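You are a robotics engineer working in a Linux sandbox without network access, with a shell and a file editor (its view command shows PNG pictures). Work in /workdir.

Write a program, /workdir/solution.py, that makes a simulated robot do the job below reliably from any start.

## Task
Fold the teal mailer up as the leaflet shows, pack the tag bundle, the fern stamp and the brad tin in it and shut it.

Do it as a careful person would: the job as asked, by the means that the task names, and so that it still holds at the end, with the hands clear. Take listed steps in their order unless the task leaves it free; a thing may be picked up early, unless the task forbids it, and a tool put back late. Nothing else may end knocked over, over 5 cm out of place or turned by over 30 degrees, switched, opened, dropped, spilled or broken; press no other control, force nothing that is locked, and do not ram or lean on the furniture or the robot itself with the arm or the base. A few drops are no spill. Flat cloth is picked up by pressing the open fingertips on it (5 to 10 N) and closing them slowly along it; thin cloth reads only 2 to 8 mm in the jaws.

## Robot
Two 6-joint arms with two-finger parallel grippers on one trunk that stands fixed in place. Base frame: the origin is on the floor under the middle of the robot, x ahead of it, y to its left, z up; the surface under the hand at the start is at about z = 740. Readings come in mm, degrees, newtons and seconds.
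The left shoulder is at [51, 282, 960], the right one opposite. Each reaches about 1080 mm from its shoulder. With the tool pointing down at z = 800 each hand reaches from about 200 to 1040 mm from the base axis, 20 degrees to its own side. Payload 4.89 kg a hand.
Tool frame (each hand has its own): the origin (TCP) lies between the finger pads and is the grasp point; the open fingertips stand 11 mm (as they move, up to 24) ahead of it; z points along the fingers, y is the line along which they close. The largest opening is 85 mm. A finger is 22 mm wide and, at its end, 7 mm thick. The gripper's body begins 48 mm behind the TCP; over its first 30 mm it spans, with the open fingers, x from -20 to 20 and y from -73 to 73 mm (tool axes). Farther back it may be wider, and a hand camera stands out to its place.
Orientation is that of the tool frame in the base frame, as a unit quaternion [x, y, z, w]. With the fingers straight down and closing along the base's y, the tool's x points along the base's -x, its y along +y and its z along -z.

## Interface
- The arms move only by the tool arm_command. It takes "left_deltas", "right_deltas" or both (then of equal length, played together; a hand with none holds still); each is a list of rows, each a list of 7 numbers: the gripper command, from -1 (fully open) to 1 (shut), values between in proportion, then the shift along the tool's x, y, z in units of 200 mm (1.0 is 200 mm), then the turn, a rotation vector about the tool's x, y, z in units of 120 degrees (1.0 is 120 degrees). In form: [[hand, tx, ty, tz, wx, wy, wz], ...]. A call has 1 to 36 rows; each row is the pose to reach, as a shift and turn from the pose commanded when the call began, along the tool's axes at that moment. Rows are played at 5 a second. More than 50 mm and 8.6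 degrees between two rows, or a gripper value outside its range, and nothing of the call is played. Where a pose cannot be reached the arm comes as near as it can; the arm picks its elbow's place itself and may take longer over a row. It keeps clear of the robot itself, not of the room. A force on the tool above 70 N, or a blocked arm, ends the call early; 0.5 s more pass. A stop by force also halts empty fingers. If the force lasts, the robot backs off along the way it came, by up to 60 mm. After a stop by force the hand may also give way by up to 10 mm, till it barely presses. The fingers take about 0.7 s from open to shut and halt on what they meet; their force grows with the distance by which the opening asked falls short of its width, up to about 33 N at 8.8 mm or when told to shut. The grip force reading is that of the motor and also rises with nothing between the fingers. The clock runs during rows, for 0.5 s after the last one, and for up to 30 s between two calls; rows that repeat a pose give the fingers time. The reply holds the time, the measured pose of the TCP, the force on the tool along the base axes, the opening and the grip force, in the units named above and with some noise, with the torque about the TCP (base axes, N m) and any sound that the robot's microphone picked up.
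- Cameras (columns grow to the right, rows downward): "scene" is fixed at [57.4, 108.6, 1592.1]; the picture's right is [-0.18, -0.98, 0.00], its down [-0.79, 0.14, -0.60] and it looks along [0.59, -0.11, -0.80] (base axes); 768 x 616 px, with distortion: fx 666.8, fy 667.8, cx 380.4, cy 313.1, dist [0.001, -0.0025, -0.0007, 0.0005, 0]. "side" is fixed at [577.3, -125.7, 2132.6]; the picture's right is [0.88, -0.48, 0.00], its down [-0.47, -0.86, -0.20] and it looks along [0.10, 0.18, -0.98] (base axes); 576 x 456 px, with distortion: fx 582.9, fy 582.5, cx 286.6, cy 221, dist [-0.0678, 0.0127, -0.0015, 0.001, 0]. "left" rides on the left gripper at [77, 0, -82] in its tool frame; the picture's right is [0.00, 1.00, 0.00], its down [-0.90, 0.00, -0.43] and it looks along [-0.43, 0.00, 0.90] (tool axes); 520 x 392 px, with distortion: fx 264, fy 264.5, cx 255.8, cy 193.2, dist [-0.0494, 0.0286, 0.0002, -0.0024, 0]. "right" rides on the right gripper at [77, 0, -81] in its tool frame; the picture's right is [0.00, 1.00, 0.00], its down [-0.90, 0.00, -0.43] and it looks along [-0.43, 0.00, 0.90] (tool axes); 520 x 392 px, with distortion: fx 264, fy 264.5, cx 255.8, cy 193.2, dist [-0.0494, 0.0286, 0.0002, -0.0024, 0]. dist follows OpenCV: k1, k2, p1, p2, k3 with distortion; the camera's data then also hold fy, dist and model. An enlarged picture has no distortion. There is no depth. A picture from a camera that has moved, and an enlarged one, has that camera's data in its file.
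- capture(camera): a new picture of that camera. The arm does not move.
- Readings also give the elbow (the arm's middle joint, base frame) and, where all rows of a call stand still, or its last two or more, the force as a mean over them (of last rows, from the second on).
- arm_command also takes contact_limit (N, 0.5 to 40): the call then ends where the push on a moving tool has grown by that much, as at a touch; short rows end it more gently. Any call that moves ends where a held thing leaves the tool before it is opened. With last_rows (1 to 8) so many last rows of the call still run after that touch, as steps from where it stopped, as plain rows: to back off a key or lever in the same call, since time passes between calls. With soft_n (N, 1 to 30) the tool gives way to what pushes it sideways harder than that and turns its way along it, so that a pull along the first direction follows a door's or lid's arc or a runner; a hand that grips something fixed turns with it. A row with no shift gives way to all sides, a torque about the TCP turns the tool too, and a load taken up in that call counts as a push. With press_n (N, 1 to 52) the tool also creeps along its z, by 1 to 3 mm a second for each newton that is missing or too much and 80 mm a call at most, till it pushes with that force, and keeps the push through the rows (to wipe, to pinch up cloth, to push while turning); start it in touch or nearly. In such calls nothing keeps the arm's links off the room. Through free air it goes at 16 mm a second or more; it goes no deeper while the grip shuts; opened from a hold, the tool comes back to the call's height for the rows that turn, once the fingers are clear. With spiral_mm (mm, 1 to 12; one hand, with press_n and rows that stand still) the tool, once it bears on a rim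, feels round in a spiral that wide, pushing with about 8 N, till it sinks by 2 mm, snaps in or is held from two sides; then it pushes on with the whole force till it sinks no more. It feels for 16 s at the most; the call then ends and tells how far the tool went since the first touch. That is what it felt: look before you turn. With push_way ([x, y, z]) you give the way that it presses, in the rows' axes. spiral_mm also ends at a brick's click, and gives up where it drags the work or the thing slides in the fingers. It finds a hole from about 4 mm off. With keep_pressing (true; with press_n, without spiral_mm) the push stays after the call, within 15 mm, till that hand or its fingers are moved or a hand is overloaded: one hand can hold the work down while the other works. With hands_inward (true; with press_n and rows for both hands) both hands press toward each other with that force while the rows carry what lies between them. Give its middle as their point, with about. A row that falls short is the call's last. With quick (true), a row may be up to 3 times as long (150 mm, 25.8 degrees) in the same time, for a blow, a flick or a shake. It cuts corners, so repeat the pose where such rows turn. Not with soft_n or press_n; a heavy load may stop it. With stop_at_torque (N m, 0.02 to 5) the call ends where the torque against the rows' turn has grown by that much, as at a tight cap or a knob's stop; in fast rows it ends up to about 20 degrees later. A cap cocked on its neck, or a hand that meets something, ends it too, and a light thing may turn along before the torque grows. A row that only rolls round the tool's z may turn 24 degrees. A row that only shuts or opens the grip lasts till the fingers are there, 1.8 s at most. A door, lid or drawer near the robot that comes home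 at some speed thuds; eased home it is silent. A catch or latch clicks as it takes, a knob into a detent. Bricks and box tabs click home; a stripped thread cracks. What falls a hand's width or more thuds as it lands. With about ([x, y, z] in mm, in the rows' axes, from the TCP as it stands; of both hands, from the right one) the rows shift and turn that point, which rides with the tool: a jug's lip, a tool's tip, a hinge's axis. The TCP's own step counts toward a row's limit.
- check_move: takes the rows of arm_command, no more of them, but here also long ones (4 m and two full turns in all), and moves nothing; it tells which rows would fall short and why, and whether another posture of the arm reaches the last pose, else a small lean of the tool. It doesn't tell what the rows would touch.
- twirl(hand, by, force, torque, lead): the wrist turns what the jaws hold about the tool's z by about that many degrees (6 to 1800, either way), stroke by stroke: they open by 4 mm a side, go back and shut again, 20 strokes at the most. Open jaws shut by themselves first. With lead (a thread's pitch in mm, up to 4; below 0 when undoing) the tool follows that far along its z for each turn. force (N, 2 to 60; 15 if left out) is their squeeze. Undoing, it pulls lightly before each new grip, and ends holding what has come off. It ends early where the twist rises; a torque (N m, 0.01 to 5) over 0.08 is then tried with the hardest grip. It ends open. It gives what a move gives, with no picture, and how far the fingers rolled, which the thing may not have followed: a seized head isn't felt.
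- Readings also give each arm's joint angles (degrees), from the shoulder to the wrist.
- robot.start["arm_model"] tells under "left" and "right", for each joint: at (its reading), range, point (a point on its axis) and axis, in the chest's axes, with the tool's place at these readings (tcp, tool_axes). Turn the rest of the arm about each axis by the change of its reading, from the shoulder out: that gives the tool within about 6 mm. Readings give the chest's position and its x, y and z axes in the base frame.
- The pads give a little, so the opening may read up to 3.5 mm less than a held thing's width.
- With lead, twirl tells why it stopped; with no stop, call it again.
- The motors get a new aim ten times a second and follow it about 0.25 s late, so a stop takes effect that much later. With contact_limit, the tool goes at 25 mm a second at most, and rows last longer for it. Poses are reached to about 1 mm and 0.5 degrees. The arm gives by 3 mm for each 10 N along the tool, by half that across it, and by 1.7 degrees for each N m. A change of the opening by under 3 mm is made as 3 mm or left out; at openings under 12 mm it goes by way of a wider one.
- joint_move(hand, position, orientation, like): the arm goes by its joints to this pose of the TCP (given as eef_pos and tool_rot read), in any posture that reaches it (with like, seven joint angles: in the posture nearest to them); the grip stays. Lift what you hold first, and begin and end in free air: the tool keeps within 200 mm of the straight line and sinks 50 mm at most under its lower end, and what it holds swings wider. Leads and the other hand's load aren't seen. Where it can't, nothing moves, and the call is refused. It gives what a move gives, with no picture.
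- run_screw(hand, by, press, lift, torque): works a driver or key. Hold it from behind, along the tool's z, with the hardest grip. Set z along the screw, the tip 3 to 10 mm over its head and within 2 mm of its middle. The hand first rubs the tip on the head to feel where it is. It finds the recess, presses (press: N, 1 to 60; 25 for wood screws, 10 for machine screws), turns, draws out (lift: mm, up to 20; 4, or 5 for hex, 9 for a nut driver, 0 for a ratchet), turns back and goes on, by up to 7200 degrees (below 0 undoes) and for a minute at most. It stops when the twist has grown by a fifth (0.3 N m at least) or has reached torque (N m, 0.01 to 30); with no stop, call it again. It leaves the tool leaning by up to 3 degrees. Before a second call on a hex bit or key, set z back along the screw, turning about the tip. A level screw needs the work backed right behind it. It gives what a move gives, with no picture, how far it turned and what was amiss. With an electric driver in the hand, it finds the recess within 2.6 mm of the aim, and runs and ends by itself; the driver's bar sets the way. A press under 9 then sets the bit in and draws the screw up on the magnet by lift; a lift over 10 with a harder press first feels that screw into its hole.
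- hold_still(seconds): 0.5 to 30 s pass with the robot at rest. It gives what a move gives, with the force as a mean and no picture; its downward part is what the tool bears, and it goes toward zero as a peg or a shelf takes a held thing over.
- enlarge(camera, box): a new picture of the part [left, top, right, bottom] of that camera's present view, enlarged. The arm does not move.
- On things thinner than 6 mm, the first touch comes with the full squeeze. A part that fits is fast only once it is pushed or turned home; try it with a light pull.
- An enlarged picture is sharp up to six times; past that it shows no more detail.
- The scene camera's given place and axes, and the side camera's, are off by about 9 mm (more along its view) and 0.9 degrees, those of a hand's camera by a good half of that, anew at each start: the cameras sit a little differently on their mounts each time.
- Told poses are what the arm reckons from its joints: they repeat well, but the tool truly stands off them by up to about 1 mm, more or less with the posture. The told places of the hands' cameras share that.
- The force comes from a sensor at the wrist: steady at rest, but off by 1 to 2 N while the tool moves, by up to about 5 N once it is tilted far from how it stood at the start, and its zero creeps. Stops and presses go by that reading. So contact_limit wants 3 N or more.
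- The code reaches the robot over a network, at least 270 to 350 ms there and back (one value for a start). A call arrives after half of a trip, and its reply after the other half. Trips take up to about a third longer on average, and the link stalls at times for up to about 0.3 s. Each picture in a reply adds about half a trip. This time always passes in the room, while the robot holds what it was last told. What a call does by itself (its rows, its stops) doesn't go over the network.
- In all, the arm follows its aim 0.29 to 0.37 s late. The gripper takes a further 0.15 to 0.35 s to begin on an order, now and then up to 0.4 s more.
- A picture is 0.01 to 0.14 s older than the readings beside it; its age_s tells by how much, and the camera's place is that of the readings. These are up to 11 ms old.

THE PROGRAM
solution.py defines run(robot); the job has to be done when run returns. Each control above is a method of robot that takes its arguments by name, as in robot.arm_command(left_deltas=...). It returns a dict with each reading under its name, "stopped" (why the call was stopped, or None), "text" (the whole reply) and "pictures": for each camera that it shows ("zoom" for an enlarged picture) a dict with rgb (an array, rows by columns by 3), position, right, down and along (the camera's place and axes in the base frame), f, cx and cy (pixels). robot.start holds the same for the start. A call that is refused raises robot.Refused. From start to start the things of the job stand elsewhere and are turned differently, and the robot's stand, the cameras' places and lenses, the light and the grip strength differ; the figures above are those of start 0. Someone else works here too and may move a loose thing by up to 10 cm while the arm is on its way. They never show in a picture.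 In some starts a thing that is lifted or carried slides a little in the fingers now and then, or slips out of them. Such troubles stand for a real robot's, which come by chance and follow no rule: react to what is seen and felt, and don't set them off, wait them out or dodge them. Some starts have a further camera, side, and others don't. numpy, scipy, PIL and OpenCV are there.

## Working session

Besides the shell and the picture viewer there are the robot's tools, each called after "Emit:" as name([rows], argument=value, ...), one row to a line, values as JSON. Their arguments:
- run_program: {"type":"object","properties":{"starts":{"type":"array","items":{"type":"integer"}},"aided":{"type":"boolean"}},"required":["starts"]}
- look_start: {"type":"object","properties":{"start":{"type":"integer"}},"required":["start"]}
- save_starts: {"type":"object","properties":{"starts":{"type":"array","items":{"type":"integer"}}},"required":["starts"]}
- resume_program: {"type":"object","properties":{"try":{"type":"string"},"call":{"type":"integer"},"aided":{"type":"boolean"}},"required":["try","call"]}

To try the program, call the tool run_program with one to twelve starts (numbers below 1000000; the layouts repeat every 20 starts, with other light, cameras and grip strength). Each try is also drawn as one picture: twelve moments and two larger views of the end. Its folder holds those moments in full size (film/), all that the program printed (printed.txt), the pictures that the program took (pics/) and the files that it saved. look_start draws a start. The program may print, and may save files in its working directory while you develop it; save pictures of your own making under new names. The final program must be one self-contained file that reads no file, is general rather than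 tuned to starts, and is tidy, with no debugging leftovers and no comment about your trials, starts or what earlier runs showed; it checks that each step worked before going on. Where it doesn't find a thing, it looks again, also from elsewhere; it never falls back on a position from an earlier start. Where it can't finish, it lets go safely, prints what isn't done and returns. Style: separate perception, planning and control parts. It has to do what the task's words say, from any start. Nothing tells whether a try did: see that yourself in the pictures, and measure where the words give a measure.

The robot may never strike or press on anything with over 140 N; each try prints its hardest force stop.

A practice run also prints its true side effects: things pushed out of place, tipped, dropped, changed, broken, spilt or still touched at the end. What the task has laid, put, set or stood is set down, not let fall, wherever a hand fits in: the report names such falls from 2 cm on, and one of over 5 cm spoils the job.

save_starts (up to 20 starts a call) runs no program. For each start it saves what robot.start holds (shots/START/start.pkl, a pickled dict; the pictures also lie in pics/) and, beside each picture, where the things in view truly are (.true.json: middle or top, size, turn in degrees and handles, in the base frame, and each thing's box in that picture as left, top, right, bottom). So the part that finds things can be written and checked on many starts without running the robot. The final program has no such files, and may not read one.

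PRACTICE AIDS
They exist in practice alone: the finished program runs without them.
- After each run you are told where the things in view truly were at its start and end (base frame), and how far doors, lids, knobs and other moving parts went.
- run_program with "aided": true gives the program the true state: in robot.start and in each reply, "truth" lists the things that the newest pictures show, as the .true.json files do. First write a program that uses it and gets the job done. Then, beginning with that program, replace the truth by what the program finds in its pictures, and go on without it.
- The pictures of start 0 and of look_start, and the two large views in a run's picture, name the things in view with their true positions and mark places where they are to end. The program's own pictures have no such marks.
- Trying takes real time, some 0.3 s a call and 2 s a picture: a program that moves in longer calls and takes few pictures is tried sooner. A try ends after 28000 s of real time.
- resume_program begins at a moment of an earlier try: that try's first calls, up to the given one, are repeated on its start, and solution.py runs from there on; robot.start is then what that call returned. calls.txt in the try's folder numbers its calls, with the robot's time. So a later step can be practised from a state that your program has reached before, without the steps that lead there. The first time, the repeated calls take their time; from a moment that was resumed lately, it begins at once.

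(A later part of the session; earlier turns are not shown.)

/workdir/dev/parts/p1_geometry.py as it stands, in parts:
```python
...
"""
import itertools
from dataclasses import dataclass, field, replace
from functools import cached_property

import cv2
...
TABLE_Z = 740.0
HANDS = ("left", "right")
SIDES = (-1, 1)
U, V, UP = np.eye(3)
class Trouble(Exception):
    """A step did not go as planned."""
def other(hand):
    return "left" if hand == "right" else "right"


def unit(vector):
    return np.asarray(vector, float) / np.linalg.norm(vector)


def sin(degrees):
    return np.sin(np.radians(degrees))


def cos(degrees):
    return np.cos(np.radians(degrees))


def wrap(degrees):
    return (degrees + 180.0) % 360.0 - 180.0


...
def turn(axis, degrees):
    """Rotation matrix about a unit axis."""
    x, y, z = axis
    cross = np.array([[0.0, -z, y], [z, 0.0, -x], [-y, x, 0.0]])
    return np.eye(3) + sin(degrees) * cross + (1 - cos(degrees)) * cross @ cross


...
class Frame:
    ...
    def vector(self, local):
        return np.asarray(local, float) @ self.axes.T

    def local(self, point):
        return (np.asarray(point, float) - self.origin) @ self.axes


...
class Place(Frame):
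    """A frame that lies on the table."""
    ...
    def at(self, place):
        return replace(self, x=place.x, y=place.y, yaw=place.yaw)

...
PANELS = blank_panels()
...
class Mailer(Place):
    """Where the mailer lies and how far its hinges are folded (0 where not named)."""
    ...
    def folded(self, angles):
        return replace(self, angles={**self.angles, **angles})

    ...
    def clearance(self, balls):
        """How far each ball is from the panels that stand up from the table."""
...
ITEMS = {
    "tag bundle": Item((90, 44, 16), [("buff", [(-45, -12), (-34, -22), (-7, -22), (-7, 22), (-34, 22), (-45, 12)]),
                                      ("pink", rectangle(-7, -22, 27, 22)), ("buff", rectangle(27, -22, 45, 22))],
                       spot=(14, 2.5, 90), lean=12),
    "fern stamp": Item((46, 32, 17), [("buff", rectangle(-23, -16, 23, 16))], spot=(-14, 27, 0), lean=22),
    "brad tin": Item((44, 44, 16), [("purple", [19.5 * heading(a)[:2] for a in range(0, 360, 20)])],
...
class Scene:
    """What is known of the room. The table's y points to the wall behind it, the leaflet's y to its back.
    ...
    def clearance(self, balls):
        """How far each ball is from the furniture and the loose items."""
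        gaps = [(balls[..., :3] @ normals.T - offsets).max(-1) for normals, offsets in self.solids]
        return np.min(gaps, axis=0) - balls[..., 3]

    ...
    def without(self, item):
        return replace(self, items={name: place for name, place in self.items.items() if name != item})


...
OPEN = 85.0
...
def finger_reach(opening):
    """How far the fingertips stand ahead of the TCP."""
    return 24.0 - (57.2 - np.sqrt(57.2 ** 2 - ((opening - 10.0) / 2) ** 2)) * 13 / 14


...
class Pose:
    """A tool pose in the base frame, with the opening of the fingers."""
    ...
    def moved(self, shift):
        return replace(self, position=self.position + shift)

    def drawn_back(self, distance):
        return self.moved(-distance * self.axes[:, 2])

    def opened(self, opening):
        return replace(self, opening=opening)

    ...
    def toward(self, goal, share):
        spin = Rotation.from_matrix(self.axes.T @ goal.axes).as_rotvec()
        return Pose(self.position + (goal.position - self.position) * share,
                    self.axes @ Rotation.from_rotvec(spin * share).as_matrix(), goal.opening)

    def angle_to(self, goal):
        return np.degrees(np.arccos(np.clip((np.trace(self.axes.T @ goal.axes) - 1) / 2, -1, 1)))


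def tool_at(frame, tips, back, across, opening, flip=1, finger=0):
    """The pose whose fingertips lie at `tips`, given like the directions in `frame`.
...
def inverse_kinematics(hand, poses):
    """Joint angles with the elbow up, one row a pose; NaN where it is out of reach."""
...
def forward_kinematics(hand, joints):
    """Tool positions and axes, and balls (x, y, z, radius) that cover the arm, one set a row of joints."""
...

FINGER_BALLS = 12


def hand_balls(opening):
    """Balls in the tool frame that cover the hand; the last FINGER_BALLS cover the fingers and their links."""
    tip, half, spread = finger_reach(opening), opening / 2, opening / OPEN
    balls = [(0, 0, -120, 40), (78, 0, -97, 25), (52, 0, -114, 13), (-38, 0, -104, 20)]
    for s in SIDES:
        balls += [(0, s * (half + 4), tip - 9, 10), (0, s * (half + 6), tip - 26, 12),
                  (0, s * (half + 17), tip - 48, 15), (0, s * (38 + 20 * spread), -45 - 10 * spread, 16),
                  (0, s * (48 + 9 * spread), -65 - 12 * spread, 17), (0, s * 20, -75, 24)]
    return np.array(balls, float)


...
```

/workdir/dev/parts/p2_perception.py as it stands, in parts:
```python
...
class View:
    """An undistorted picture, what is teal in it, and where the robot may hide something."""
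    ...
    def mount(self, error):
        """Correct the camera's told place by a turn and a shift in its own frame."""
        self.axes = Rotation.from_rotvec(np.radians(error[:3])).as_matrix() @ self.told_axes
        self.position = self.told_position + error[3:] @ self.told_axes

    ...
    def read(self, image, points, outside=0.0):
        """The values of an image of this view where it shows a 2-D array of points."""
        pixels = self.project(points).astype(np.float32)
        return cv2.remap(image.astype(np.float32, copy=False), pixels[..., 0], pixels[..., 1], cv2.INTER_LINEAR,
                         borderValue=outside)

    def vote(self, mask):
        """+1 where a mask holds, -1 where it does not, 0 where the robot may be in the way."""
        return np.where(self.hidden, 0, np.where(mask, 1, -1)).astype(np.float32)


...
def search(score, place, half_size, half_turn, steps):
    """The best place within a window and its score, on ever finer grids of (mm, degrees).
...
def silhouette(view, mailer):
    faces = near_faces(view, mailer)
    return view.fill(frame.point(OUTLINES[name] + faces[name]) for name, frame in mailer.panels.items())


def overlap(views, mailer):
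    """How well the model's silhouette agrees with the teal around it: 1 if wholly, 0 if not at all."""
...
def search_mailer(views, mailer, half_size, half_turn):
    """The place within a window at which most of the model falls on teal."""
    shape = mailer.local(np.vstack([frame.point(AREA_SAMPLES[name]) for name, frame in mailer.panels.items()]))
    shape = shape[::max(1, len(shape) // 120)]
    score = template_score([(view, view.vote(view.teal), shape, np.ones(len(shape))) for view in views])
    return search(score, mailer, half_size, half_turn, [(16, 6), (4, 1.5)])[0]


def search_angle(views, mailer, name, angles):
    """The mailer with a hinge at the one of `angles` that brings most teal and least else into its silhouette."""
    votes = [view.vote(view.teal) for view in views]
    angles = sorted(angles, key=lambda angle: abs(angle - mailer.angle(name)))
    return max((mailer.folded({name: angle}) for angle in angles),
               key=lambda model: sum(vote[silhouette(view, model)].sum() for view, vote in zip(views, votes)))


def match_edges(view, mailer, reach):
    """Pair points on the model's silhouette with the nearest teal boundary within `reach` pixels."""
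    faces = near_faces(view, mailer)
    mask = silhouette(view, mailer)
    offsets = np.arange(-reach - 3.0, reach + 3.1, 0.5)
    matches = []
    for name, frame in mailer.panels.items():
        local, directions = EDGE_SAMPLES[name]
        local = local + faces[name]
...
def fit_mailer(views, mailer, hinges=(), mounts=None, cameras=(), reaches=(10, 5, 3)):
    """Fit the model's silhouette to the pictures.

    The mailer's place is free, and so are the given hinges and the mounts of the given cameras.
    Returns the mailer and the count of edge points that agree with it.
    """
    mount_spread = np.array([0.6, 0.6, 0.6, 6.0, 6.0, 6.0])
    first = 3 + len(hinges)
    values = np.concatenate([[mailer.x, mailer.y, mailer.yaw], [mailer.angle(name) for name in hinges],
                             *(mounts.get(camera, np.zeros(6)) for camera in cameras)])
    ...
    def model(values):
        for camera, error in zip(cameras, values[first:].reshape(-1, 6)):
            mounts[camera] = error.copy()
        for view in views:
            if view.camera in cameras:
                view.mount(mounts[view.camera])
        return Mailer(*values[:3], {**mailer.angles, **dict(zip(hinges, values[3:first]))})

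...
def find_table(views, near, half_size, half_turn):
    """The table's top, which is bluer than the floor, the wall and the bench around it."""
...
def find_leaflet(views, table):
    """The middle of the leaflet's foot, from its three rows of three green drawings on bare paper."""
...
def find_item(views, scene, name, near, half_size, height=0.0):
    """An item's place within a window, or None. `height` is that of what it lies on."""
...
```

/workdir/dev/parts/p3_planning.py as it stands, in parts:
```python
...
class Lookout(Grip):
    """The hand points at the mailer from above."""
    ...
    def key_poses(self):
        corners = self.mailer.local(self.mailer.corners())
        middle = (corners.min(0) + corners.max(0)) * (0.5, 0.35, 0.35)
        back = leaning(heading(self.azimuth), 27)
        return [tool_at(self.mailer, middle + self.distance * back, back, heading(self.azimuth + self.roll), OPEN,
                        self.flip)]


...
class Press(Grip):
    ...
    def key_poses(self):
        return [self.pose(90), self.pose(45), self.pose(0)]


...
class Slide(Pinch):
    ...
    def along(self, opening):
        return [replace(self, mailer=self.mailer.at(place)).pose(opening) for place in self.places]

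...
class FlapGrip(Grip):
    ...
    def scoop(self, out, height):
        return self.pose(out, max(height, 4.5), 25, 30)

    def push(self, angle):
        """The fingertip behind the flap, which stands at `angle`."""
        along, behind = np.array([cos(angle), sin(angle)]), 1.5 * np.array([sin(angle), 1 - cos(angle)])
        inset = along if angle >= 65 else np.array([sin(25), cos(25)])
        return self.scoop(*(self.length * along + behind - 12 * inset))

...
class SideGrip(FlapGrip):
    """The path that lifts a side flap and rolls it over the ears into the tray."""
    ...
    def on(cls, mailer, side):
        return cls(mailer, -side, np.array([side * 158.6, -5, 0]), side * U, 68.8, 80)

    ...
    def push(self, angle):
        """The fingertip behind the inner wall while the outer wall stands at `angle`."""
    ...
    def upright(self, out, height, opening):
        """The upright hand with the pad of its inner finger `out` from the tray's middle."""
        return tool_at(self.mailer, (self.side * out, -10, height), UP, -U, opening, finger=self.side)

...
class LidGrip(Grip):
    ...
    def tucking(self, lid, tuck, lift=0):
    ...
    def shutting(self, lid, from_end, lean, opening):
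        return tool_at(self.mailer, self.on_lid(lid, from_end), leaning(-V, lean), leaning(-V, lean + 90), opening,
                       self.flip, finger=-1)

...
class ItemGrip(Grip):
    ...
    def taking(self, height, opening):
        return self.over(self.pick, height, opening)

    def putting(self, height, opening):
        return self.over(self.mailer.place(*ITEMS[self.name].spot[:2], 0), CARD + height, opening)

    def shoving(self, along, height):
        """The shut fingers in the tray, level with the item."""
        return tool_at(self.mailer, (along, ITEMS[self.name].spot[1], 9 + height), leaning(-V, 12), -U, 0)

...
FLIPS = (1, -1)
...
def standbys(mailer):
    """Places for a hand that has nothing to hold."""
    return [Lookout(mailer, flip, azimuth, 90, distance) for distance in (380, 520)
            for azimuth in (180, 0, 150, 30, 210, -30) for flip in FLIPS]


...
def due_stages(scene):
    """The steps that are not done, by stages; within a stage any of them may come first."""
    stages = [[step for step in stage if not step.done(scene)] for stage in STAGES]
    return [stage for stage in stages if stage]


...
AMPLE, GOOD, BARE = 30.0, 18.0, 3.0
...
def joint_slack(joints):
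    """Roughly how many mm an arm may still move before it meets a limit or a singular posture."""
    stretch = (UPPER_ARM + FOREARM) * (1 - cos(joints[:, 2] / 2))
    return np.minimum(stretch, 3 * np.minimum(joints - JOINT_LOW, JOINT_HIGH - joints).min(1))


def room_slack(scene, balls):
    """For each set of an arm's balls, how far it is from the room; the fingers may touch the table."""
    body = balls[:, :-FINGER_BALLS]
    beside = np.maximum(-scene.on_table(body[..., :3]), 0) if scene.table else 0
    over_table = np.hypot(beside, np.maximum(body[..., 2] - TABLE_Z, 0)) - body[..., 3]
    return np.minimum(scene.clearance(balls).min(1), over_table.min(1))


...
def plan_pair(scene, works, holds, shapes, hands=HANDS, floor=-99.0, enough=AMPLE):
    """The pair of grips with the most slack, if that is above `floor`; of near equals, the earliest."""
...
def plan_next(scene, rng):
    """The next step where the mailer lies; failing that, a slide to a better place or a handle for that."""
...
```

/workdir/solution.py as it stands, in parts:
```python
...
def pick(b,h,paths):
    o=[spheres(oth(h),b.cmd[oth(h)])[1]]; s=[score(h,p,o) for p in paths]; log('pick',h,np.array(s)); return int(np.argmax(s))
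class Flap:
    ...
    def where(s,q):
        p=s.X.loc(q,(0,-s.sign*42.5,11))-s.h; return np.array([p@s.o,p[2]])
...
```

```bash
cd /workdir; python3 - <<'E'
s=open('dev/parts/p1_geometry.py').read()
s=s.replace("import itertools\n","import itertools\nimport re\nfrom collections import Counter\n")
a=s.index("def hand_balls(opening)")
s=s[:a]+'''def hand_balls(opening, load):
    """Balls in the tool frame that cover the hand and a held thing that is `load` long.

    The last FINGER_BALLS cover that thing, the fingers and their links.
    """
    tip, half, spread = finger_reach(opening), opening / 2, opening / OPEN
    balls = [(0, 0, -120, 40), (78, 0, -97, 25), (52, 0, -114, 13), (-38, 0, -104, 20)]
    for s in SIDES:
        balls += [(0, s * (half + 4), tip - 9, 10), (0, s * (half + 6), tip - 26, 12),
                  (0, s * (half + 17), tip - 48, 15), (0, s * (38 + 20 * spread), -45 - 10 * spread, 16),
                  (0, s * (48 + 9 * spread), -65 - 12 * spread, 17), (0, s * 20, -75, 24),
                  (s * (load / 2 - 18), 0, 12, 22) if load else balls[0]]
    return np.array(balls, float)


def body_balls(hand, joints, openings, load=0):
    """Balls that cover arm and hand, one set a row of joints."""
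    position, axes, arm = forward_kinematics(hand, joints)
    shapes = {opening: hand_balls(opening, load) for opening in set(openings)}
    balls = np.array([shapes[opening] for opening in openings])
    balls[..., :3] = balls[..., :3] @ axes.transpose(0, 2, 1) + position[:, None]
    return np.concatenate([arm, balls], 1)


'''
s=s.replace("FINGER_BALLS = 12","FINGER_BALLS = 14")
open('dev/parts/p1_geometry.py','w').write(s)

s=open('dev/parts/p2_perception.py').read()
a=s.index("def search_angle"); b=s.index("def match_edges")
s=s[:a]+'''def search_angles(views, mailer, expected):
    """The mailer with some hinges at the angles that bring most teal, and least else, into its silhouette.

    Where the pictures do not tell, a hinge is taken to be at its expected angle.
    """
    votes = [view.vote(view.teal) for view in views]

    def score(model):
        surprise = sum(abs(model.angle(name) - angle) for name, angle in expected.items())
        return sum(vote[silhouette(view, model)].sum() for view, vote in zip(views, votes)) - 3 * surprise

    models = [mailer.folded(expected), mailer]
    for name in expected:
        angles = expected[name] + np.arange(-100, 30, 5)
        models = [max((model.folded({name: angle}) for angle in angles[angles > -5]), key=score) for model in models]
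    return max(models, key=score)


'''+s[b:]
open('dev/parts/p2_perception.py','w').write(s)

s=open('dev/parts/p3_planning.py').read()
s=s.rstrip()+'''


def plan_lookouts(scene, roll=0, flips=FLIPS, distance=300):
    """Poses from which the two hands look at the mailer from its two sides."""
    left, right = ([Lookout(scene.mailer, flip * side, 90 - side * azimuth, roll, distance + farther)
                    for farther in (0, 120) for azimuth in (100, 130, 70, 160, 40, 190) for flip in flips]
                   for side in SIDES)
    plan = plan_pair(scene, left, right, [scene.mailer], ["left"], floor=BARE)
    if not plan.work:
        return rest_poses()
    return {"left": plan.work.key_poses()[0], "right": plan.hold.key_poses()[0]}


def rest_poses(ahead=380, aside=380):
    return {hand: tool_at(Place(ahead, side * aside, 0), 350 * UP, UP, V, OPEN) for hand, side in zip(HANDS, (1, -1))}


def plan_route(scene, hand, start, goal, others, load, rng):
    """Poses that lead an arm from one pose to another, clear of the scene and of the other arm's balls; or None."""
    def slack(joints):
        balls = body_balls(hand, joints, [max(start.opening, goal.opening)] * len(joints), load)
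        card = scene.mailer.clearance(balls).min(1) if scene.mailer else np.inf
        height = (balls[..., 2] - balls[..., 3]).min(1) - TABLE_Z
        apart = cdist(balls[..., :3].reshape(-1, 3), others[:, :3]) - balls[..., 3].reshape(-1, 1) - others[:, 3]
        return np.minimum.reduce([np.minimum(room_slack(scene, balls), card), np.where(height > -60, height, np.inf),
                                  apart.reshape(len(joints), -1).min(1)])

    def between(a, b):
        return np.linspace(a, b, 2 + int(np.abs(b - a).max() / 2))

    ends = inverse_kinematics(hand, [start, goal])
    if np.isnan(ends).any():
        return None
    margins = np.minimum(slack(ends) - 2, 20)

    def free(joints):
        from_ends = np.abs(joints[:, None] - ends).max(-1)
        return slack(joints) > np.minimum((margins + from_ends / 2).min(1), 20)

    nodes = np.linspace(*ends, 300) + rng.normal(0, 1, (300, 6)) * rng.uniform(3, 30, (300, 1)) * (1, 1, 1, 1, 0.5, 2)
    nodes = nodes[joint_slack(nodes) > 0]
    raised = inverse_kinematics(hand, [pose.moved(height * UP) for pose in (start, goal) for height in (50, 120)])
    nodes = np.vstack([raised[~np.isnan(raised).any(1)], nodes])
    nodes = np.vstack([ends, nodes[free(nodes)]])
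    lengths = cdist(nodes * (2, 2, 1, 1, 1, 0.3), nodes * (2, 2, 1, 1, 1, 0.3)) + 5
    for _ in range(400):
        before = dijkstra(lengths, indices=0, return_predecessors=True)[1]
        if before[1] < 0:
            break
        chain = [1]
        while chain[0]:
            chain.insert(0, before[chain[0]])
        legs = [between(nodes[a], nodes[b]) for a, b in zip(chain, chain[1:])]
        blocked = [k for k, leg in enumerate(legs) if not free(leg).all()]
        if not blocked:
            positions, axes, _ = forward_kinematics(hand, np.vstack([leg[2:-1:2] for leg in legs]))
            return [Pose(position, frame, goal.opening) for position, frame in zip(positions, axes)] + [goal]
        for k in blocked:
            lengths[chain[k], chain[k + 1]] = lengths[chain[k + 1], chain[k]] = 0
    return None


'''
s=s.replace("np.where(height > -60, height, np.inf)","height").replace("        height = (balls[..., 2] - balls[..., 3]).min(1) - TABLE_Z\n","        height = (balls[..., 2] - balls[..., 3]).min(1) - TABLE_Z - 20\n")
s=s.replace("np.vstack([leg[2:-1:2] for leg in legs])","np.vstack([leg[:-1:2] for leg in legs])")
open('dev/parts/p3_planning.py','w').write(s)
E
cat > dev/parts/p4_control.py <<'E'
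# ======================================================================================
# Control
# ======================================================================================

class Arms:
    """Moves the hands, and keeps their readings and the poses that they were last told."""

    def __init__(self, robot):
        self.robot, self.reply = robot, robot.start
        self.aim = {hand: self.measured(hand) for hand in HANDS}
        self.load = dict.fromkeys(HANDS, 0)

    def opening(self, hand):
        return float(np.clip(self.reply[f"{hand}_opening"], 0, OPEN))

    def measured(self, hand):
        return Pose(np.array(self.reply[f"{hand}_eef_pos"], float),
                    Rotation.from_quat(self.reply[f"{hand}_tool_rot"]).as_matrix(), self.opening(hand))

    def force(self, hand):
        return np.array(self.reply[f"{hand}_contact_force"], float)

    def balls(self, hand):
        joints = np.delete(np.array([self.reply[f"{hand}_joint angles"]], float), 2, axis=1)
        return body_balls(hand, joints, [self.opening(hand)])[0]

    def settle(self, hand):
        """Take the measured pose for the one last told, as it is in free air and after a stop."""
        self.aim[hand] = self.measured(hand).opened(self.aim[hand].opening)

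    def play(self, hand, poses, **options):
        """One row a pose. Returns whether a touch that was asked for ended it."""
        while poses:
            aim, batch = self.aim[hand], poses[:36]
            rows = [[1 - 2 * min(pose.opening, OPEN) / OPEN, *(pose.position - aim.position) @ aim.axes / 200,
                     *Rotation.from_matrix(aim.axes.T @ pose.axes).as_rotvec(degrees=True) / 120] for pose in batch]
            self.reply = self.robot.arm_command(**{f"{hand}_deltas": np.array(rows).tolist()}, **options)
            stop = self.reply["stopped"]
            if not stop:
                self.aim[hand], poses = batch[-1], poses[36:]
                continue
            row = re.search(r"row (\d+)", stop)
            row = min(int(row.group(1)), len(batch)) - 1 if row else 0
            self.aim[hand] = self.measured(hand).opened(batch[row].opening)
            if "as much as was asked" in stop:
                return True
            if "left the tool" not in stop or self.load[hand]:
                raise Trouble(stop)
            poses = self.rows_to(self.aim[hand], poses[row], 10) + poses[row + 1:]
        return False

    @staticmethod
    def rows_to(start, goal, step):
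        count = int(max(np.linalg.norm(goal.position - start.position) / step, start.angle_to(goal) / 8)) + 1
        return [start.toward(goal, (k + 1) / count) for k in range(count)]

    def move(self, hand, *poses, step=40, pause=0, **options):
        """Go through poses along straight lines, at most `step` mm a row, and stay for `pause` rows."""
        legs = zip((self.aim[hand], *poses), poses)
        rows = [row for start, goal in legs for row in self.rows_to(start, goal, step)]
        return self.play(hand, rows + [poses[-1]] * pause, **options)

    def grip(self, hand, opening):
        """Set the fingers where the hand is, and return the opening that they come to."""
        self.move(hand, self.aim[hand].opened(opening), pause=3)
        return self.opening(hand)

    def press(self, hand, force):
        """Press straight down, and keep pressing till this hand is moved."""
        aim = self.aim[hand]
        self.play(hand, [aim] * 6, press_n=force, keep_pressing=True, push_way=(-UP @ aim.axes).tolist())
        self.settle(hand)
        if self.force(hand)[2] < force / 2 or aim.position[2] - self.aim[hand].position[2] > 14:
            raise Trouble(f"the {hand} hand found nothing to press on")

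    def wait(self, seconds):
        self.reply = self.robot.hold_still(seconds=seconds)


class Eyes:
    """Takes pictures, and keeps what is known of the cameras' mounts."""

    def __init__(self, robot, arms):
        self.robot, self.arms, self.mounts = robot, arms, {}
        self.fixed = [camera for camera in robot.start["pictures"] if camera not in HANDS]

    def view(self, camera, reply):
        return View(camera, reply["pictures"][camera], np.vstack([self.arms.balls(hand) for hand in HANDS]), self.mounts)

    def look(self, cameras=None):
        return [self.view(camera, self.robot.capture(camera=camera)) for camera in cameras or [*HANDS, *self.fixed]]


def sweep(start, end, step):
    return np.linspace(start, end, 2 + int(abs(end - start) / step))


def pinch(arms, hand, least, most):
    if not least < arms.grip(hand, 0) < most:
        raise Trouble(f"the {hand} hand closed to {arms.opening(hand):.1f} mm, which is not the card")


def pry_flap(arms, hand, flap, push, top, rigid):
    """Slide a fingertip over the table against a flap's edge, and lift the edge by friction to `top` degrees."""
    beyond = flap.length + 6
    arms.move(hand, flap.pose(beyond, 7), pause=2)
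    zero = arms.force(hand)

    def force():
        felt = (arms.force(hand) - zero) @ flap.mailer.axes
        return np.array([felt @ flap.outward, felt[2]])

    arms.move(hand, flap.pose(beyond, 1), flap.pose(beyond, -3), pause=1)
    table = arms.measured(hand).position[2] - flap.pose(beyond, 0).position[2]
    depth = -3 + (force()[1] - 4.5) / 2.5
    radius = flap.length - push / 4
    slide = [flap.pose(out, depth) for out in flap.length + np.array([6, 4, 1, -1])]
    for _ in range(5):
        arms.move(hand, *slide, *[flap.pose(radius, depth)] * 2, flap.pose(radius, table - 0.5), pause=1)
        if force()[0] > push - 1.5:
            break
        radius, slide = radius - min(3, (push - force()[0]) / 2.5), []
    else:
        raise Trouble("the fingertip did not meet the flap's edge")
    angles = [angle for angle in (0, 4, 9, 16, 24, 33, 42) if angle <= top]
    for start, end in zip(angles, angles[1:]):
        arms.move(hand, *(flap.pose(radius * cos(a), table + radius * sin(a)) for a in np.linspace(start, end, 3)))
        if force()[0] < 1:
            break
        if rigid or end < 12:
            radius -= np.clip((push - force() @ (cos(end), sin(end))) / 3, -1, 2)
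    arms.move(hand, flap.pose(flap.length + 10, radius * sin(end)))
    if end < top - 10:
        raise Trouble("the flap's edge slipped off the fingertip")
    arms.move(hand, flap.scoop(flap.length + 12, 6))


def crease_flap(arms, hand, flap, dwell):
    """Get behind a pried flap and fold it far enough over that it springs back to upright."""
    arms.move(hand, *(flap.push(angle) for angle in sweep(15, flap.most, 5)))
    if dwell:
        arms.wait(dwell)
    arms.move(hand, *(flap.push(angle) for angle in sweep(flap.most, 70, 8)),
              flap.scoop(0.6 * flap.length + 8, flap.length + 15))


def turn_fork(arms, hand, fork, dwell):
    now = fork.mailer.angle(fork.name)
    arms.move(hand, fork.pose(now, 38), step=15, pause=1)
    arms.grip(hand, 6)
    arms.move(hand, *(fork.pose(angle, 6) for angle in sweep(now, fork.most, 6)))
    if dwell:
        arms.wait(dwell)
    arms.move(hand, *(fork.pose(angle, 6) for angle in sweep(fork.most, fork.rest, 7)))
    arms.grip(hand, 30)
    arms.move(hand, fork.pose(fork.rest, 30, 1))


def raise_back_wall(arms, hand, ear):
    """Leaves the hand pinching the ear and pressing the mailer down with it."""
    angle = ear.mailer.angle("back")
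    for stroke, (*_, end, rest) in enumerate(ear.STROKES):
        if rest and angle > rest - 6:
            continue
        arms.move(hand, ear.pose(stroke, angle, 35).drawn_back(12), ear.pose(stroke, angle, 35), step=25)
        pinch(arms, hand, 1, 6)
        arms.move(hand, *(ear.pose(stroke, a, 0) for a in sweep(angle, end, 5)))
        if rest:
            arms.move(hand, *(ear.pose(stroke, a, 0) for a in sweep(end, rest, 6)))
            arms.grip(hand, 35)
            arms.move(hand, arms.aim[hand].drawn_back(12))
            angle = rest
    arms.press(hand, 20)


def raise_side_flap(arms, hand, side):
    """Bend a pried side flap up so far that it stays aslant, and bring the upright hand beside it."""
    arms.move(hand, *(side.push(angle) for angle in sweep(6, side.most, 4)))
    arms.move(hand, *(side.push(angle) for angle in sweep(side.most, 25, 7)))
    clear = arms.aim[hand].moved(side.mailer.vector(25 * side.outward))
    arms.move(hand, clear, clear.moved(60 * UP), side.upright(235, 110, OPEN), pause=1)


def roll_side_wall(arms, hand, side):
    """Push the flap over the ears and down inside, squeeze it flat and press its tabs into their slots."""
    arms.move(hand, side.upright(225, 72, OPEN))
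    for waypoint in side.ROLL:
        arms.move(hand, side.upright(*waypoint), step=8, pause=1)
    arms.move(hand, side.upright(83, 16, 0), step=8, pause=3)
    squeezed = arms.opening(hand)
    arms.move(hand, side.upright(70, 16, 30), pause=2)
    arms.move(hand, side.upright(70, 85, 30))
    if not 6 < squeezed < 13:
        raise Trouble(f"the side wall squeezed to {squeezed:.1f} mm, which is not three layers")
    arms.move(hand, side.upright(83, 85, 0), side.upright(83, 85, 0), side.upright(83, 76, 0))
    for height in (69, 66, 85):
        arms.move(hand, side.upright(83, height, 0), pause=1)


def squeeze_wing(arms, hand, squeeze):
    for waypoint in squeeze.PATH[1:]:
        arms.move(hand, squeeze.pose(*waypoint), step=8, pause=1)
    arms.grip(hand, 0)
    arms.move(hand, squeeze.pose(52, 34, 6), step=15, pause=3)
    arms.move(hand, squeeze.pose(*squeeze.PATH[0]), step=15)


def shut_lid(arms, hand, lid):
    arms.move(hand, lid.tucking(*lid.TUCKING[0], 8).moved(10 * UP), lid.tucking(*lid.TUCKING[0], 8), step=20)
    for pose in [lid.tucking(*row) for row in lid.TUCKING] + [lid.shutting(*row) for row in lid.SHUTTING]:
        arms.move(hand, pose, step=5, pause=1)
    arms.move(hand, arms.aim[hand].moved(45 * UP), step=6)


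E
cat > dev/parts/p5_job.py <<'E'
# ======================================================================================
# The job
# ======================================================================================

class Lost(Exception):
    """The job cannot go on."""


class Job:
    """Looks, plans the next step, does it and looks again, till no step is left."""

    def __init__(self, robot):
        self.arms = Arms(robot)
        self.eyes = Eyes(robot, self.arms)
        self.scene = Scene()
        self.rng = np.random.default_rng(0)
        self.first_views = [self.eyes.view(camera, robot.start) for camera in robot.start["pictures"]]

    @property
    def mailer(self):
        return self.scene.mailer

    def note(self, **facts):
        self.scene = replace(self.scene, **facts)

    # ---- moving through free air

    def route(self, hand, goal):
        arms = self.arms
        arms.settle(hand)
        return plan_route(self.scene, hand, arms.aim[hand], goal, arms.balls(other(hand)), arms.load[hand], self.rng)

    def travel(self, hand, goal):
        route = self.route(hand, goal)
        if route is None:
            raise Trouble(f"no free way for the {hand} hand")
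        self.follow(hand, route)

    def follow(self, hand, route):
        self.arms.move(hand, *route, step=45, pause=1)
        self.arms.settle(hand)
        if np.linalg.norm(self.arms.aim[hand].position - route[-1].position) > 10:
            raise Trouble(f"the {hand} hand fell short of its goal")

    def arrange(self, goals):
        """Bring both hands to their goals, in whichever order the way is free."""
        for hand in goals:
            if route := self.route(hand, goals[hand]):
                self.follow(hand, route)
                return self.travel(other(hand), goals[other(hand)])
        self.travel("right", rest_poses()["right"])
        for hand in HANDS:
            self.travel(hand, goals[hand])

    def let_go(self, hand):
        """Let go of the card and lift the hand off it."""
        arms = self.arms
        if arms.aim[hand].opening < 10 and arms.opening(hand) > 1:
            arms.grip(hand, 28)
        pose = arms.aim[hand]
        way = unit(UP - pose.axes[:, 2]) if pose.opening < 30 else UP
        for rise in (90, 60, 30):
            goal = pose.moved(way * rise)
            if pose.position[2] < TABLE_Z + 140 and joint_slack(inverse_kinematics(hand, [goal]))[0] > 0:
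                arms.move(hand, pose.moved(way * 6), goal, step=25)
                break
        arms.settle(hand)

    # ---- looking

    def survey(self):
        """Find the mailer and the room, and learn from the flat blank how the cameras sit."""
        eyes = self.eyes
        for ahead, aside in ((380, 380), (450, 250), (300, 550)):
            self.arrange(rest_poses(ahead, aside))
            views = eyes.look()
            mailer = search_mailer(views, Mailer(550, 0, 0), 560, 180)
            mailer = fit_mailer(views, mailer, (), eyes.mounts, [*HANDS, *eyes.fixed], (16, 10, 5, 3))[0]
            if overlap(views, mailer) < 0.85:
                eyes.mounts.clear()
                continue
            self.find_room(views + self.first_views, mailer)
            for roll, flip, distance in ((90, 1, 340), (90, -1, 260), (0, 1, 300)):
                self.arrange(plan_lookouts(self.scene, roll, [flip], distance))
                views += eyes.look(HANDS)
            mailer = fit_mailer(views, mailer, (), eyes.mounts, [*HANDS, *eyes.fixed], (10, 5, 3, 2))[0]
            if min(overlap([view], mailer) for view in views[-6:]) > 0.9:
                self.find_room(views + self.first_views, mailer)
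                self.note(items={name: self.find_loose(name, views) for name in ITEMS})
                return
        raise Lost("the mailer was not found")

    def find_room(self, views, mailer):
        for view in views:
            view.mount(self.eyes.mounts[view.camera])
        table = self.scene.table
        table = find_table(views, table, 80, 6) if table else find_table(views, Place(mailer.x, mailer.y, -90), 400, 90)
        self.note(mailer=mailer, table=table, leaflet=find_leaflet(views, table))

    def find_loose(self, name, views):
        """Where an item lies on the table; if these views do not show it, a hand looks from other places."""
        table = self.scene.table
        for x in (None, 200, 0, -200):
            if x is not None:
                spot = Mailer(0, 0, 0).at(table.place(x, -120, 0))
                plan = plan_pair(self.scene, [Lookout(spot, flip, azimuth, 0, 350) for azimuth in (-90, -135, 180, -45)
                                              for flip in FLIPS], standbys(self.mailer), [self.mailer], floor=BARE)
                if plan.work:
                    self.take_places(plan)
                views = self.eyes.look()
            place = name in self.scene.items and find_item(views, self.scene, name, self.scene.items[name], 18)
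            if place := place or find_item(views, self.scene, name, table, 500):
                self.note(items={**self.scene.items, name: place})
                return place
        raise Lost(f"the {name} was not found")

    def locate(self, views, hinges=()):
        """Fit the mailer to some views; if it is not about where it was, search for it."""
        mailer = fit_mailer(views, self.mailer, hinges)[0]
        if overlap(views, mailer) < 0.88:
            found = fit_mailer(views, search_mailer(views, self.mailer, 144, 48), hinges)[0]
            mailer = max(mailer, found, key=lambda model: overlap(views, model))
        self.note(mailer=mailer)

    def inspect(self, expected):
        """Look the work over from both sides; `expected` holds the angles that the last step was to leave."""
        self.arrange(plan_lookouts(self.scene))
        views = self.eyes.look()
        before = self.mailer
        self.note(mailer=before.folded(expected))
        self.locate(views)
        if expected:
            self.note(mailer=search_angles(views, before.at(self.mailer), expected))
            self.locate(views, [name for name in expected if name[0] not in ("top", "inner")])
        for name in self.scene.items:
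            self.find_loose(name, views)

    def aimed(self, grip, hinges=()):
        """Look again from close by, and set a grip to where the mailer now lies."""
        self.locate(self.eyes.look(), hinges)
        if self.mailer.distance(grip.mailer) > 25:
            raise Trouble("the mailer has moved")
        return replace(grip, mailer=self.mailer)

    # ---- the steps

    def take_places(self, plan):
        self.arrange({plan.hand: plan.work.key_poses()[0], other(plan.hand): plan.hold.key_poses()[0]})

    def hold_down(self, plan):
        """Put the holding hand on the mailer, and return the working hand's grip for where it then lies."""
        hand, hold = other(plan.hand), self.aimed(plan.hold)
        if isinstance(hold, Pinch):
            self.arms.move(hand, hold.pose(30), step=20)
            pinch(self.arms, hand, 6, 13)
        else:
            self.arms.move(hand, hold.pose(12), hold.pose(4), step=25)
            self.arms.press(hand, hold.force)
        return self.aimed(plan.work)

    def fold_flap(self, plan):
        flap, front = self.hold_down(plan), isinstance(plan.step, FrontWall)
        if max(flap.mailer.angle(name) for name in plan.step.result) < 10:
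            pry_flap(self.arms, plan.hand, flap, 8, 33 if front else 42, rigid=True)
        else:
            self.arms.move(plan.hand, flap.scoop(flap.length + 12, 60), flap.scoop(flap.length + 12, 6))
        crease_flap(self.arms, plan.hand, flap, 25 if front else 0)

    def fold_by_fork(self, plan):
        turn_fork(self.arms, plan.hand, self.hold_down(plan), 15 if isinstance(plan.step, FrontEar) else 0)

    def fold_back_wall(self, plan):
        raise_back_wall(self.arms, plan.hand, self.hold_down(plan))
        hand = other(plan.hand)
        self.let_go(hand)
        self.note(mailer=self.mailer.folded({"back": 89}))
        side = SideGrip.on(self.mailer, plan.step.side)
        self.travel(hand, side.key_poses()[0])
        self.roll_in(hand, self.aimed(side, ["back"]))

    def fold_side_wall(self, plan):
        self.roll_in(plan.hand, self.hold_down(plan))

    def roll_in(self, hand, side):
        outer = ("outer", side.side)
        if self.mailer.angle(outer) < 15:
            pry_flap(self.arms, hand, side, 4.5, 42, rigid=False)
            raise_side_flap(self.arms, hand, side)
            self.note(mailer=self.mailer.folded({outer: 32, ("inner", side.side): 6}))
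        else:
            self.travel(hand, side.upright(235, 110, OPEN))
        roll_side_wall(self.arms, hand, self.aimed(side, [outer, ("inner", side.side)]))

    def crease_wing(self, plan):
        squeeze_wing(self.arms, plan.hand, self.hold_down(plan))

    def shut(self, plan):
        shut_lid(self.arms, plan.hand, self.hold_down(plan))

    def slide(self, plan):
        arms, hand, slide = self.arms, plan.hand, self.aimed(plan.work)
        arms.move(hand, slide.pose(32), step=20)
        pinch(arms, hand, 1, 6)
        arms.move(hand, *slide.along(0)[1:], step=10, pause=1)
        self.note(mailer=self.mailer.at(slide.places[-1]))

    def pack(self, plan):
        arms, hand, grip, name = self.arms, plan.hand, plan.work, plan.step.name
        item, planned = ITEMS[name], self.scene.items[name]
        seen = find_item(self.eyes.look([hand]), self.scene, name, planned, 18)
        if not seen:
            raise Trouble(f"the {name} has moved")
        twist = 0 if item.round else wrap(2 * (seen.yaw - planned.yaw)) / 2
        grip = replace(grip, pick=Place(seen.x, seen.y, grip.pick.yaw + twist))
        tight, loose = grip.width - 12, grip.width + 8
        arms.move(hand, grip.taking(30, grip.width + 18), step=25)
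        if arms.move(hand, grip.taking(0, grip.width + 18), step=5, contact_limit=6):
            raise Trouble(f"the fingers met something on their way down to the {name}")
        if not -5 < arms.grip(hand, tight) - grip.width < 3:
            arms.grip(hand, grip.width + 18)
            raise Trouble(f"the fingers missed the {name}")
        self.scene = self.scene.without(name)
        arms.load[hand] = item.size[1] if item.spot[2] == 0 else item.size[0]
        try:
            arms.move(hand, grip.taking(90, tight), step=20)
            self.travel(hand, grip.putting(90, tight))
            grip = self.aimed(grip)
            arms.move(hand, grip.putting(80, tight))
            arms.move(hand, grip.putting(-1, tight), step=5, contact_limit=5)
        finally:
            arms.load[hand] = 0
        arms.grip(hand, loose)
        arms.move(hand, grip.putting(90, loose), step=20)
        if item.spot[2]:
            arms.move(hand, grip.shoving(-22, 85), pause=3)
            arms.move(hand, grip.shoving(-22, 0), step=20)
            arms.move(hand, grip.shoving(14, 0), step=5)
            arms.move(hand, grip.shoving(8, 0), grip.shoving(8, 85), step=20)
        self.note(packed=self.scene.packed | {name})

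    def do(self, plan):
        routine = {FrontWall: self.fold_flap, BackEar: self.fold_flap, FrontEar: self.fold_by_fork,
                   BackWall: self.fold_back_wall, SideWall: self.fold_side_wall, Pack: self.pack,
                   Wing: self.fold_by_fork, WingCrease: self.crease_wing, Tuck: self.fold_by_fork,
                   Shut: self.shut}.get(type(plan.step), self.slide)
        try:
            self.take_places(plan)
            routine(plan)
        except Trouble as trouble:
            print(f"trouble with '{plan.step or 'slide the mailer'}': {trouble}")
        for hand in (plan.hand, other(plan.hand)):
            self.let_go(hand)
        self.inspect(plan.step.result if plan.step else {})

    def work(self):
        attempts = Counter()
        while due_stages(self.scene):
            plan = plan_next(self.scene, self.rng)
            if plan.slack < BARE:
                raise Lost("there is no room for the next step")
            attempts[str(plan.step)] += 1
            if attempts[str(plan.step)] > (4 if plan.step else 12):
                raise Lost(f"'{plan.step}' keeps failing")
            self.do(plan)


def run(robot):
    job = Job(robot)
    try:
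        job.survey()
        job.work()
        print("The mailer is folded, packed and shut.")
    except (Lost, Trouble, robot.Refused) as reason:
        print(f"Stopped: {reason}. Not done:", "; ".join(str(stage[0]) for stage in due_stages(job.scene)))
E
cat > dev/wrap.py <<'E'

# ---------------- development wrapper ----------------
import pickle,time as _time,traceback
LOG=open('log.txt','w'); np.set_printoptions(precision=1,suppress=True,linewidth=200)
def log(*a): print(*a,file=LOG); LOG.flush()
def print(*a,_p=print,**k):
    _p(*a,**k)
    if 'file' not in k: _p(*a,file=LOG); LOG.flush()
class Proxy:
    def __init__(s,r): s.r=r; s.start=r.start; s.Refused=r.Refused; s.n=RESUME[0] if RESUME else 0; s.T={}; s.t=0; s.see(r.start)
    def see(s,r):
        t=r.get('truth',[]); t=t['things'] if isinstance(t,dict) else t
        s.T.update({x['name']:x for x in t}); s.t=r.get('time_s',s.t)
    def __getattr__(s,k):
        def f(**kw):
            r=getattr(s.r,k)(**kw); s.n+=1; s.see(r)
            if r.get('stopped'): log(f'   #{s.n} STOP',r['stopped'][:110])
            for l in r['text'].split('\n'):
                if 'heard' in l or 'short' in l or 'reach' in l: log(f'   #{s.n}',l[:160])
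            if k=='capture' and SAVE: pickle.dump({x:y for x,y in r.items()},open(f'c{s.n:04d}.pkl','wb'))
            return r
        return f
NAMES={'front wall':'front','back wall':'back','lid':'lid','tuck flap':'tuck'}
for _s,_n in ((-1,'left'),(1,'right')): NAMES.update({_n+' front ear':('front ear',_s),_n+' back ear':('back ear',_s),_n+' lid wing':('wing',_s),_n+' outer wall':('outer',_s),_n+' wall top':('top',_s),_n+' inner wall':('inner',_s)})
def short(n): return n[0].upper() if isinstance(n,str) else ''.join(w[0] for w in n[0].split())+'LR'[n[1]>0]
def true_mailer(T):
    A=[];B=[]
    for k,p in {'teal mailer':(0,0),'teal mailer front wall':(0,-51.5),'teal mailer back wall':(0,51.5),'teal mailer left outer wall':(-88.2,0),'teal mailer right outer wall':(88.2,0)}.items():
        if k in T: A.append(p); B.append(T[k].get('pivot',T[k]['centre'])[:2])
    if not A: return None
    ax=[np.degrees(np.arctan2(T[k]['axis'][1],T[k]['axis'][0]))+d for k,d in (('teal mailer back wall',0),('teal mailer front wall',180),('teal mailer left outer wall',-90),('teal mailer right outer wall',90)) if k in T]
    if 'teal mailer' in T: ax.append(T['teal mailer']['yaw'])
    yaw=ax[0]+np.mean([wrap(a-ax[0]) for a in ax]); c=(np.array(B)-np.array(A)@turn(UP,yaw)[:2,:2].T).mean(0)
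    return Mailer(c[0],c[1],yaw,{v:T['teal mailer '+k]['now'] for k,v in NAMES.items() if 'teal mailer '+k in T})
class DevJob(Job):
    def __init__(s,robot): s.p=robot; Job.__init__(s,robot)
    def report(s,tag,full=True):
        m=s.mailer; M=true_mailer(s.p.T); e=''
        if M: e=f'err {M.local(m.origin)[:2]} {wrap(m.yaw-M.yaw):.1f} '
        if full: e+=' '.join(f'{short(n)}={m.angle(n):.0f}'+(f'/{M.angle(n):.0f}' if M and n in M.angles else '') for n in PANELS if abs(m.angle(n))>2 or (M and abs(M.angle(n))>2))
        log(f'{tag} #{s.p.n} t={s.p.t:.0f}',e)
    def locate(s,views,hinges=()):
        b=s.mailer; Job.locate(s,views,hinges); s.ov=overlap(views,s.mailer)
    def aimed(s,grip,hinges=()):
        try: return Job.aimed(s,grip,hinges)
        finally: s.report(f'   aim moved={s.mailer.distance(grip.mailer):.1f} ov={s.ov:.2f}',bool(hinges))
    def state(s):
        pl=lambda p:(round(float(p.x),2),round(float(p.y),2),round(float(p.yaw),2))
        open('states.txt','a').write(repr((s.p.n,pl(s.scene.table),pl(s.scene.leaflet),pl(s.mailer),{k:round(float(v),1) for k,v in s.mailer.angles.items()},{k:pl(v) for k,v in s.scene.items.items()},sorted(s.scene.packed),{k:[round(float(x),3) for x in v] for k,v in s.eyes.mounts.items()}))+'\n')
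    def survey(s):
        if RESUME:
            _,t,l,m,a,i,p,mo=RESUME; s.scene=Scene(Place(*t),Place(*l),Mailer(*m,a),{k:Place(*v) for k,v in i.items()},frozenset(p)); s.eyes.mounts.update({k:np.array(v) for k,v in mo.items()})
            for h in HANDS:
                if s.arms.aim[h].opening>82: s.arms.aim[h]=s.arms.aim[h].opened(OPEN)
            return
        Job.survey(s); s.report('survey'); s.state()
        log('   mounts',{k:v for k,v in s.eyes.mounts.items()})
    def inspect(s,expected):
        Job.inspect(s,expected); s.report(f'  inspect ov={s.ov:.2f}'); s.state()
        M=true_mailer(s.p.T)
        if M and s.scene.packed and not expected: log('   packed',[(M.local(s.p.T[k]['centre']),round(wrap(s.p.T[k]['yaw']-M.yaw)),s.p.T[k]['tilt']) for k in ITEMS if k in s.scene.packed and k in s.p.T])
    def do(s,plan):
        if UNTIL and UNTIL in str(plan.step): raise Lost('until')
        log(f'{plan.step or "slide to "+str(np.array([*s.scene.table.local(plan.work.places[-1].origin)[:2],wrap(plan.work.places[-1].yaw-s.scene.table.yaw)]))} [{plan.hand} slack {plan.slack:.0f}] #{s.p.n} real={_time.time()-T0:.0f}')
        Job.do(s,plan)
_run=run; _Job=Job
def run(robot):
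    global T0
    T0=_time.time(); job=DevJob(Proxy(robot))
    try:
        job.survey(); job.work(); print('DONE')
    except Exception as e:
        print('ENDED',repr(e)[:200]); log(traceback.format_exc()[-900:] if not isinstance(e,Lost) else '')
E
cat > dev/build.py <<'E'
#!/usr/bin/env python3
"""build.py [final] [run=NNN call=N] [save] [until=text]"""
import sys,glob
a=dict((x.split('=',1)+[True])[:2] for x in sys.argv[1:])
s=''.join(open(f).read().rstrip('\n')+'\n\n\n' for f in sorted(glob.glob('/workdir/dev/parts/p*.py'))).rstrip('\n')+'\n'
if 'final' not in a:
    R=None
    if 'run' in a:
        d=glob.glob(f"/workdir/runs/{a['run']}_*")[0]
        R=[l.strip() for l in open(d+'/states.txt') if l.startswith(f"({a['call']},")][-1]
    s+=f"\nRESUME={R}\nSAVE={'save' in a}\nUNTIL={a.get('until')!r}\n"+open('/workdir/dev/wrap.py').read()
    if 'extra' in a: s+=open('/workdir/dev/'+a['extra']).read()
compile(s,'solution.py','exec'); open('/workdir/solution.py','w').write(s)
E
chmod +x dev/build.py; dev/build.py save; python3 -c "import solution"; wc -l solution.py
```

```text
1995 solution.py
```

Emit:
run_program(starts=[13], aided=true)

```text
start 13: the program ran to its end; ended at 1487 s after 524 calls; force stops 0; side effects: none; picture: runs/043_start13/film.png
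truly, at the start (base frame, mm): teal mailer middle [580.0, 102.0, 741.0], turned -42.0 degrees; tag bundle middle [836.0, -73.0, 748.0], turned -153.0 degrees; teal mailer inside top [583.0, 105.0, 743.0], turned -42.0 degrees; fern stamp middle [654.0, -94.0, 748.0], turned 26.0 degrees; brad tin middle [746.0, -175.0, 748.0], turned 73.0 degrees; teal mailer left outer wall middle [489.0, 183.0, 741.0], turned to -0.0 degrees (shut 90.0, open 0.0); teal mailer left back ear middle [556.0, 236.0, 741.0], turned to 0.0 degrees (shut 90.0, open 0.0); teal mailer left wall top middle [462.0, 208.0, 741.0], turned to -0.0 degrees (shut 90.0, open 0.0); teal mailer back wall middle [637.0, 165.0, 741.0], turned to -0.0 degrees (shut 90.0, open 0.0); teal mailer left front ear middle [444.0, 112.0, 741.0], turned to -0.0 degrees (shut 90.0, open 0.0); teal mailer left inner wall middle [435.0, 232.0, 741.0], turned to -0.0 degrees (shut 90.0, open 0.0); teal mailer right front ear middle [604.0, -32.0, 741.0], turned to -0.0 degrees (shut 90.0, open 0.0); teal mailer front wall middle [524.0, 39.0, 741.0], turned to 0.0 degrees (shut 90.0, open 0.0); teal mailer left lid wing middle [617.0, 295.0, 741.0], turned to 0.0 degrees (shut 90.0, open 0.0); teal mailer right inner wall middle [725.0, -28.0, 741.0], turned to -0.0 degrees (shut 90.0, open 0.0); teal mailer lid middle [693.0, 227.0, 741.0], turned to -0.0 degrees (shut 90.0, open 0.0)
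truly, at the end (base frame, mm): teal mailer middle [471.0, 231.0, 766.0], turned -96.0 degrees; tag bundle middle [836.0, -73.0, 748.0], turned -153.0 degrees; teal mailer inside top [475.0, 230.0, 765.0], turned -96.0 degrees; fern stamp middle [654.0, -94.0, 748.0], turned 26.0 degrees; brad tin middle [746.0, -175.0, 748.0], turned 73.0 degrees; teal mailer front wall middle [435.0, 234.0, 821.0], turned to 79.6 degrees (shut 90.0, open 0.0); teal mailer left inner wall middle [517.0, 402.0, 820.0], turned to 2.5 degrees (shut 90.0, open 0.0); teal mailer left front ear middle [465.0, 320.0, 814.0], turned to 81.1 degrees (shut 90.0, open 0.0); teal mailer right front ear middle [448.0, 147.0, 813.0], turned to 88.3 degrees (shut 90.0, open 0.0); teal mailer left wall top middle [503.0, 376.0, 799.0], turned to 5.7 degrees (shut 90.0, open 0.0); teal mailer right inner wall middle [495.0, 122.0, 831.0], turned to 73.2 degrees (shut 90.0, open 0.0); teal mailer left outer wall middle [491.0, 346.0, 781.0], turned to 32.1 degrees (shut 90.0, open 0.0); teal mailer right wall top middle [482.0, 96.0, 813.0], turned to 27.0 degrees (shut 90.0, open 0.0); teal mailer left back ear middle [556.0, 308.0, 764.0], turned to 88.5 degrees (shut 90.0, open 0.0); teal mailer right outer wall middle [471.0, 120.0, 788.0], turned to 48.8 degrees (shut 90.0, open 0.0); teal mailer left lid wing middle [642.0, 316.0, 742.0], turned to 0.1 degrees (shut 90.0, open 0.0)
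truly, parts that move: teal mailer left outer wall turns from 90 (shut) to 0 (open) degrees: -0 at the start, -0.2 to 86.2 on the way, 32.1 at the end; teal mailer left back ear turns from 90 (shut) to 0 (open) degrees: 0 at the start, 0 to 168.4 on the way, 88.5 at the end; teal mailer left wall top turns from 90 (shut) to 0 (open) degrees: -0 at the start, -0 to 22.8 on the way, 5.7 at the end; teal mailer back wall turns from 90 (shut) to 0 (open) degrees: -0 at the start, -0.3 to 89.8 on the way, 28.2 at the end; teal mailer left front ear turns from 90 (shut) to 0 (open) degrees: -0 at the start, -20.4 to 146.1 on the way, 81.1 at the end; teal mailer left inner wall turns from 90 (shut) to 0 (open) degrees: -0 at the start, -0 to 17.1 on the way, 2.5 at the end; teal mailer right front ear turns from 90 (shut) to 0 (open) degrees: -0 at the start, -20.4 to 148.5 on the way, 88.3 at the end; teal mailer front wall turns from 90 (shut) to 0 (open) degrees: 0 at the start, 0 to 143.8 on the way, 79.6 at the end
trouble with 'slide the mailer': the left hand fell short of its goal
trouble with 'slide the mailer': the left hand fell short of its goal
trouble with 'slide the mailer': the left hand fell short of its goal
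trouble with 'raise the back wall and roll a side wall in': the mailer has moved
trouble with 'slide the mailer': the mailer has moved
trouble with 'raise the back wall and roll a side wall in': the mailer has moved
trouble with 'slide the mailer': the left hand fell short of its goal
trouble with 'slide the mailer': the left hand closed to 0.0 mm, which is not the card
trouble with 'slide the mailer': the left hand closed to 0.0 mm, which is not the card
trouble with 'slide the mailer': the left hand closed to 0.0 mm, which is not the card
trouble with 'slide the mailer': the left hand closed to 0.0 mm, which is not the card
trouble with 'slide the mailer': the left hand closed to 0.0 mm, which is not the card
ENDED Lost("'None' keeps failing")
```

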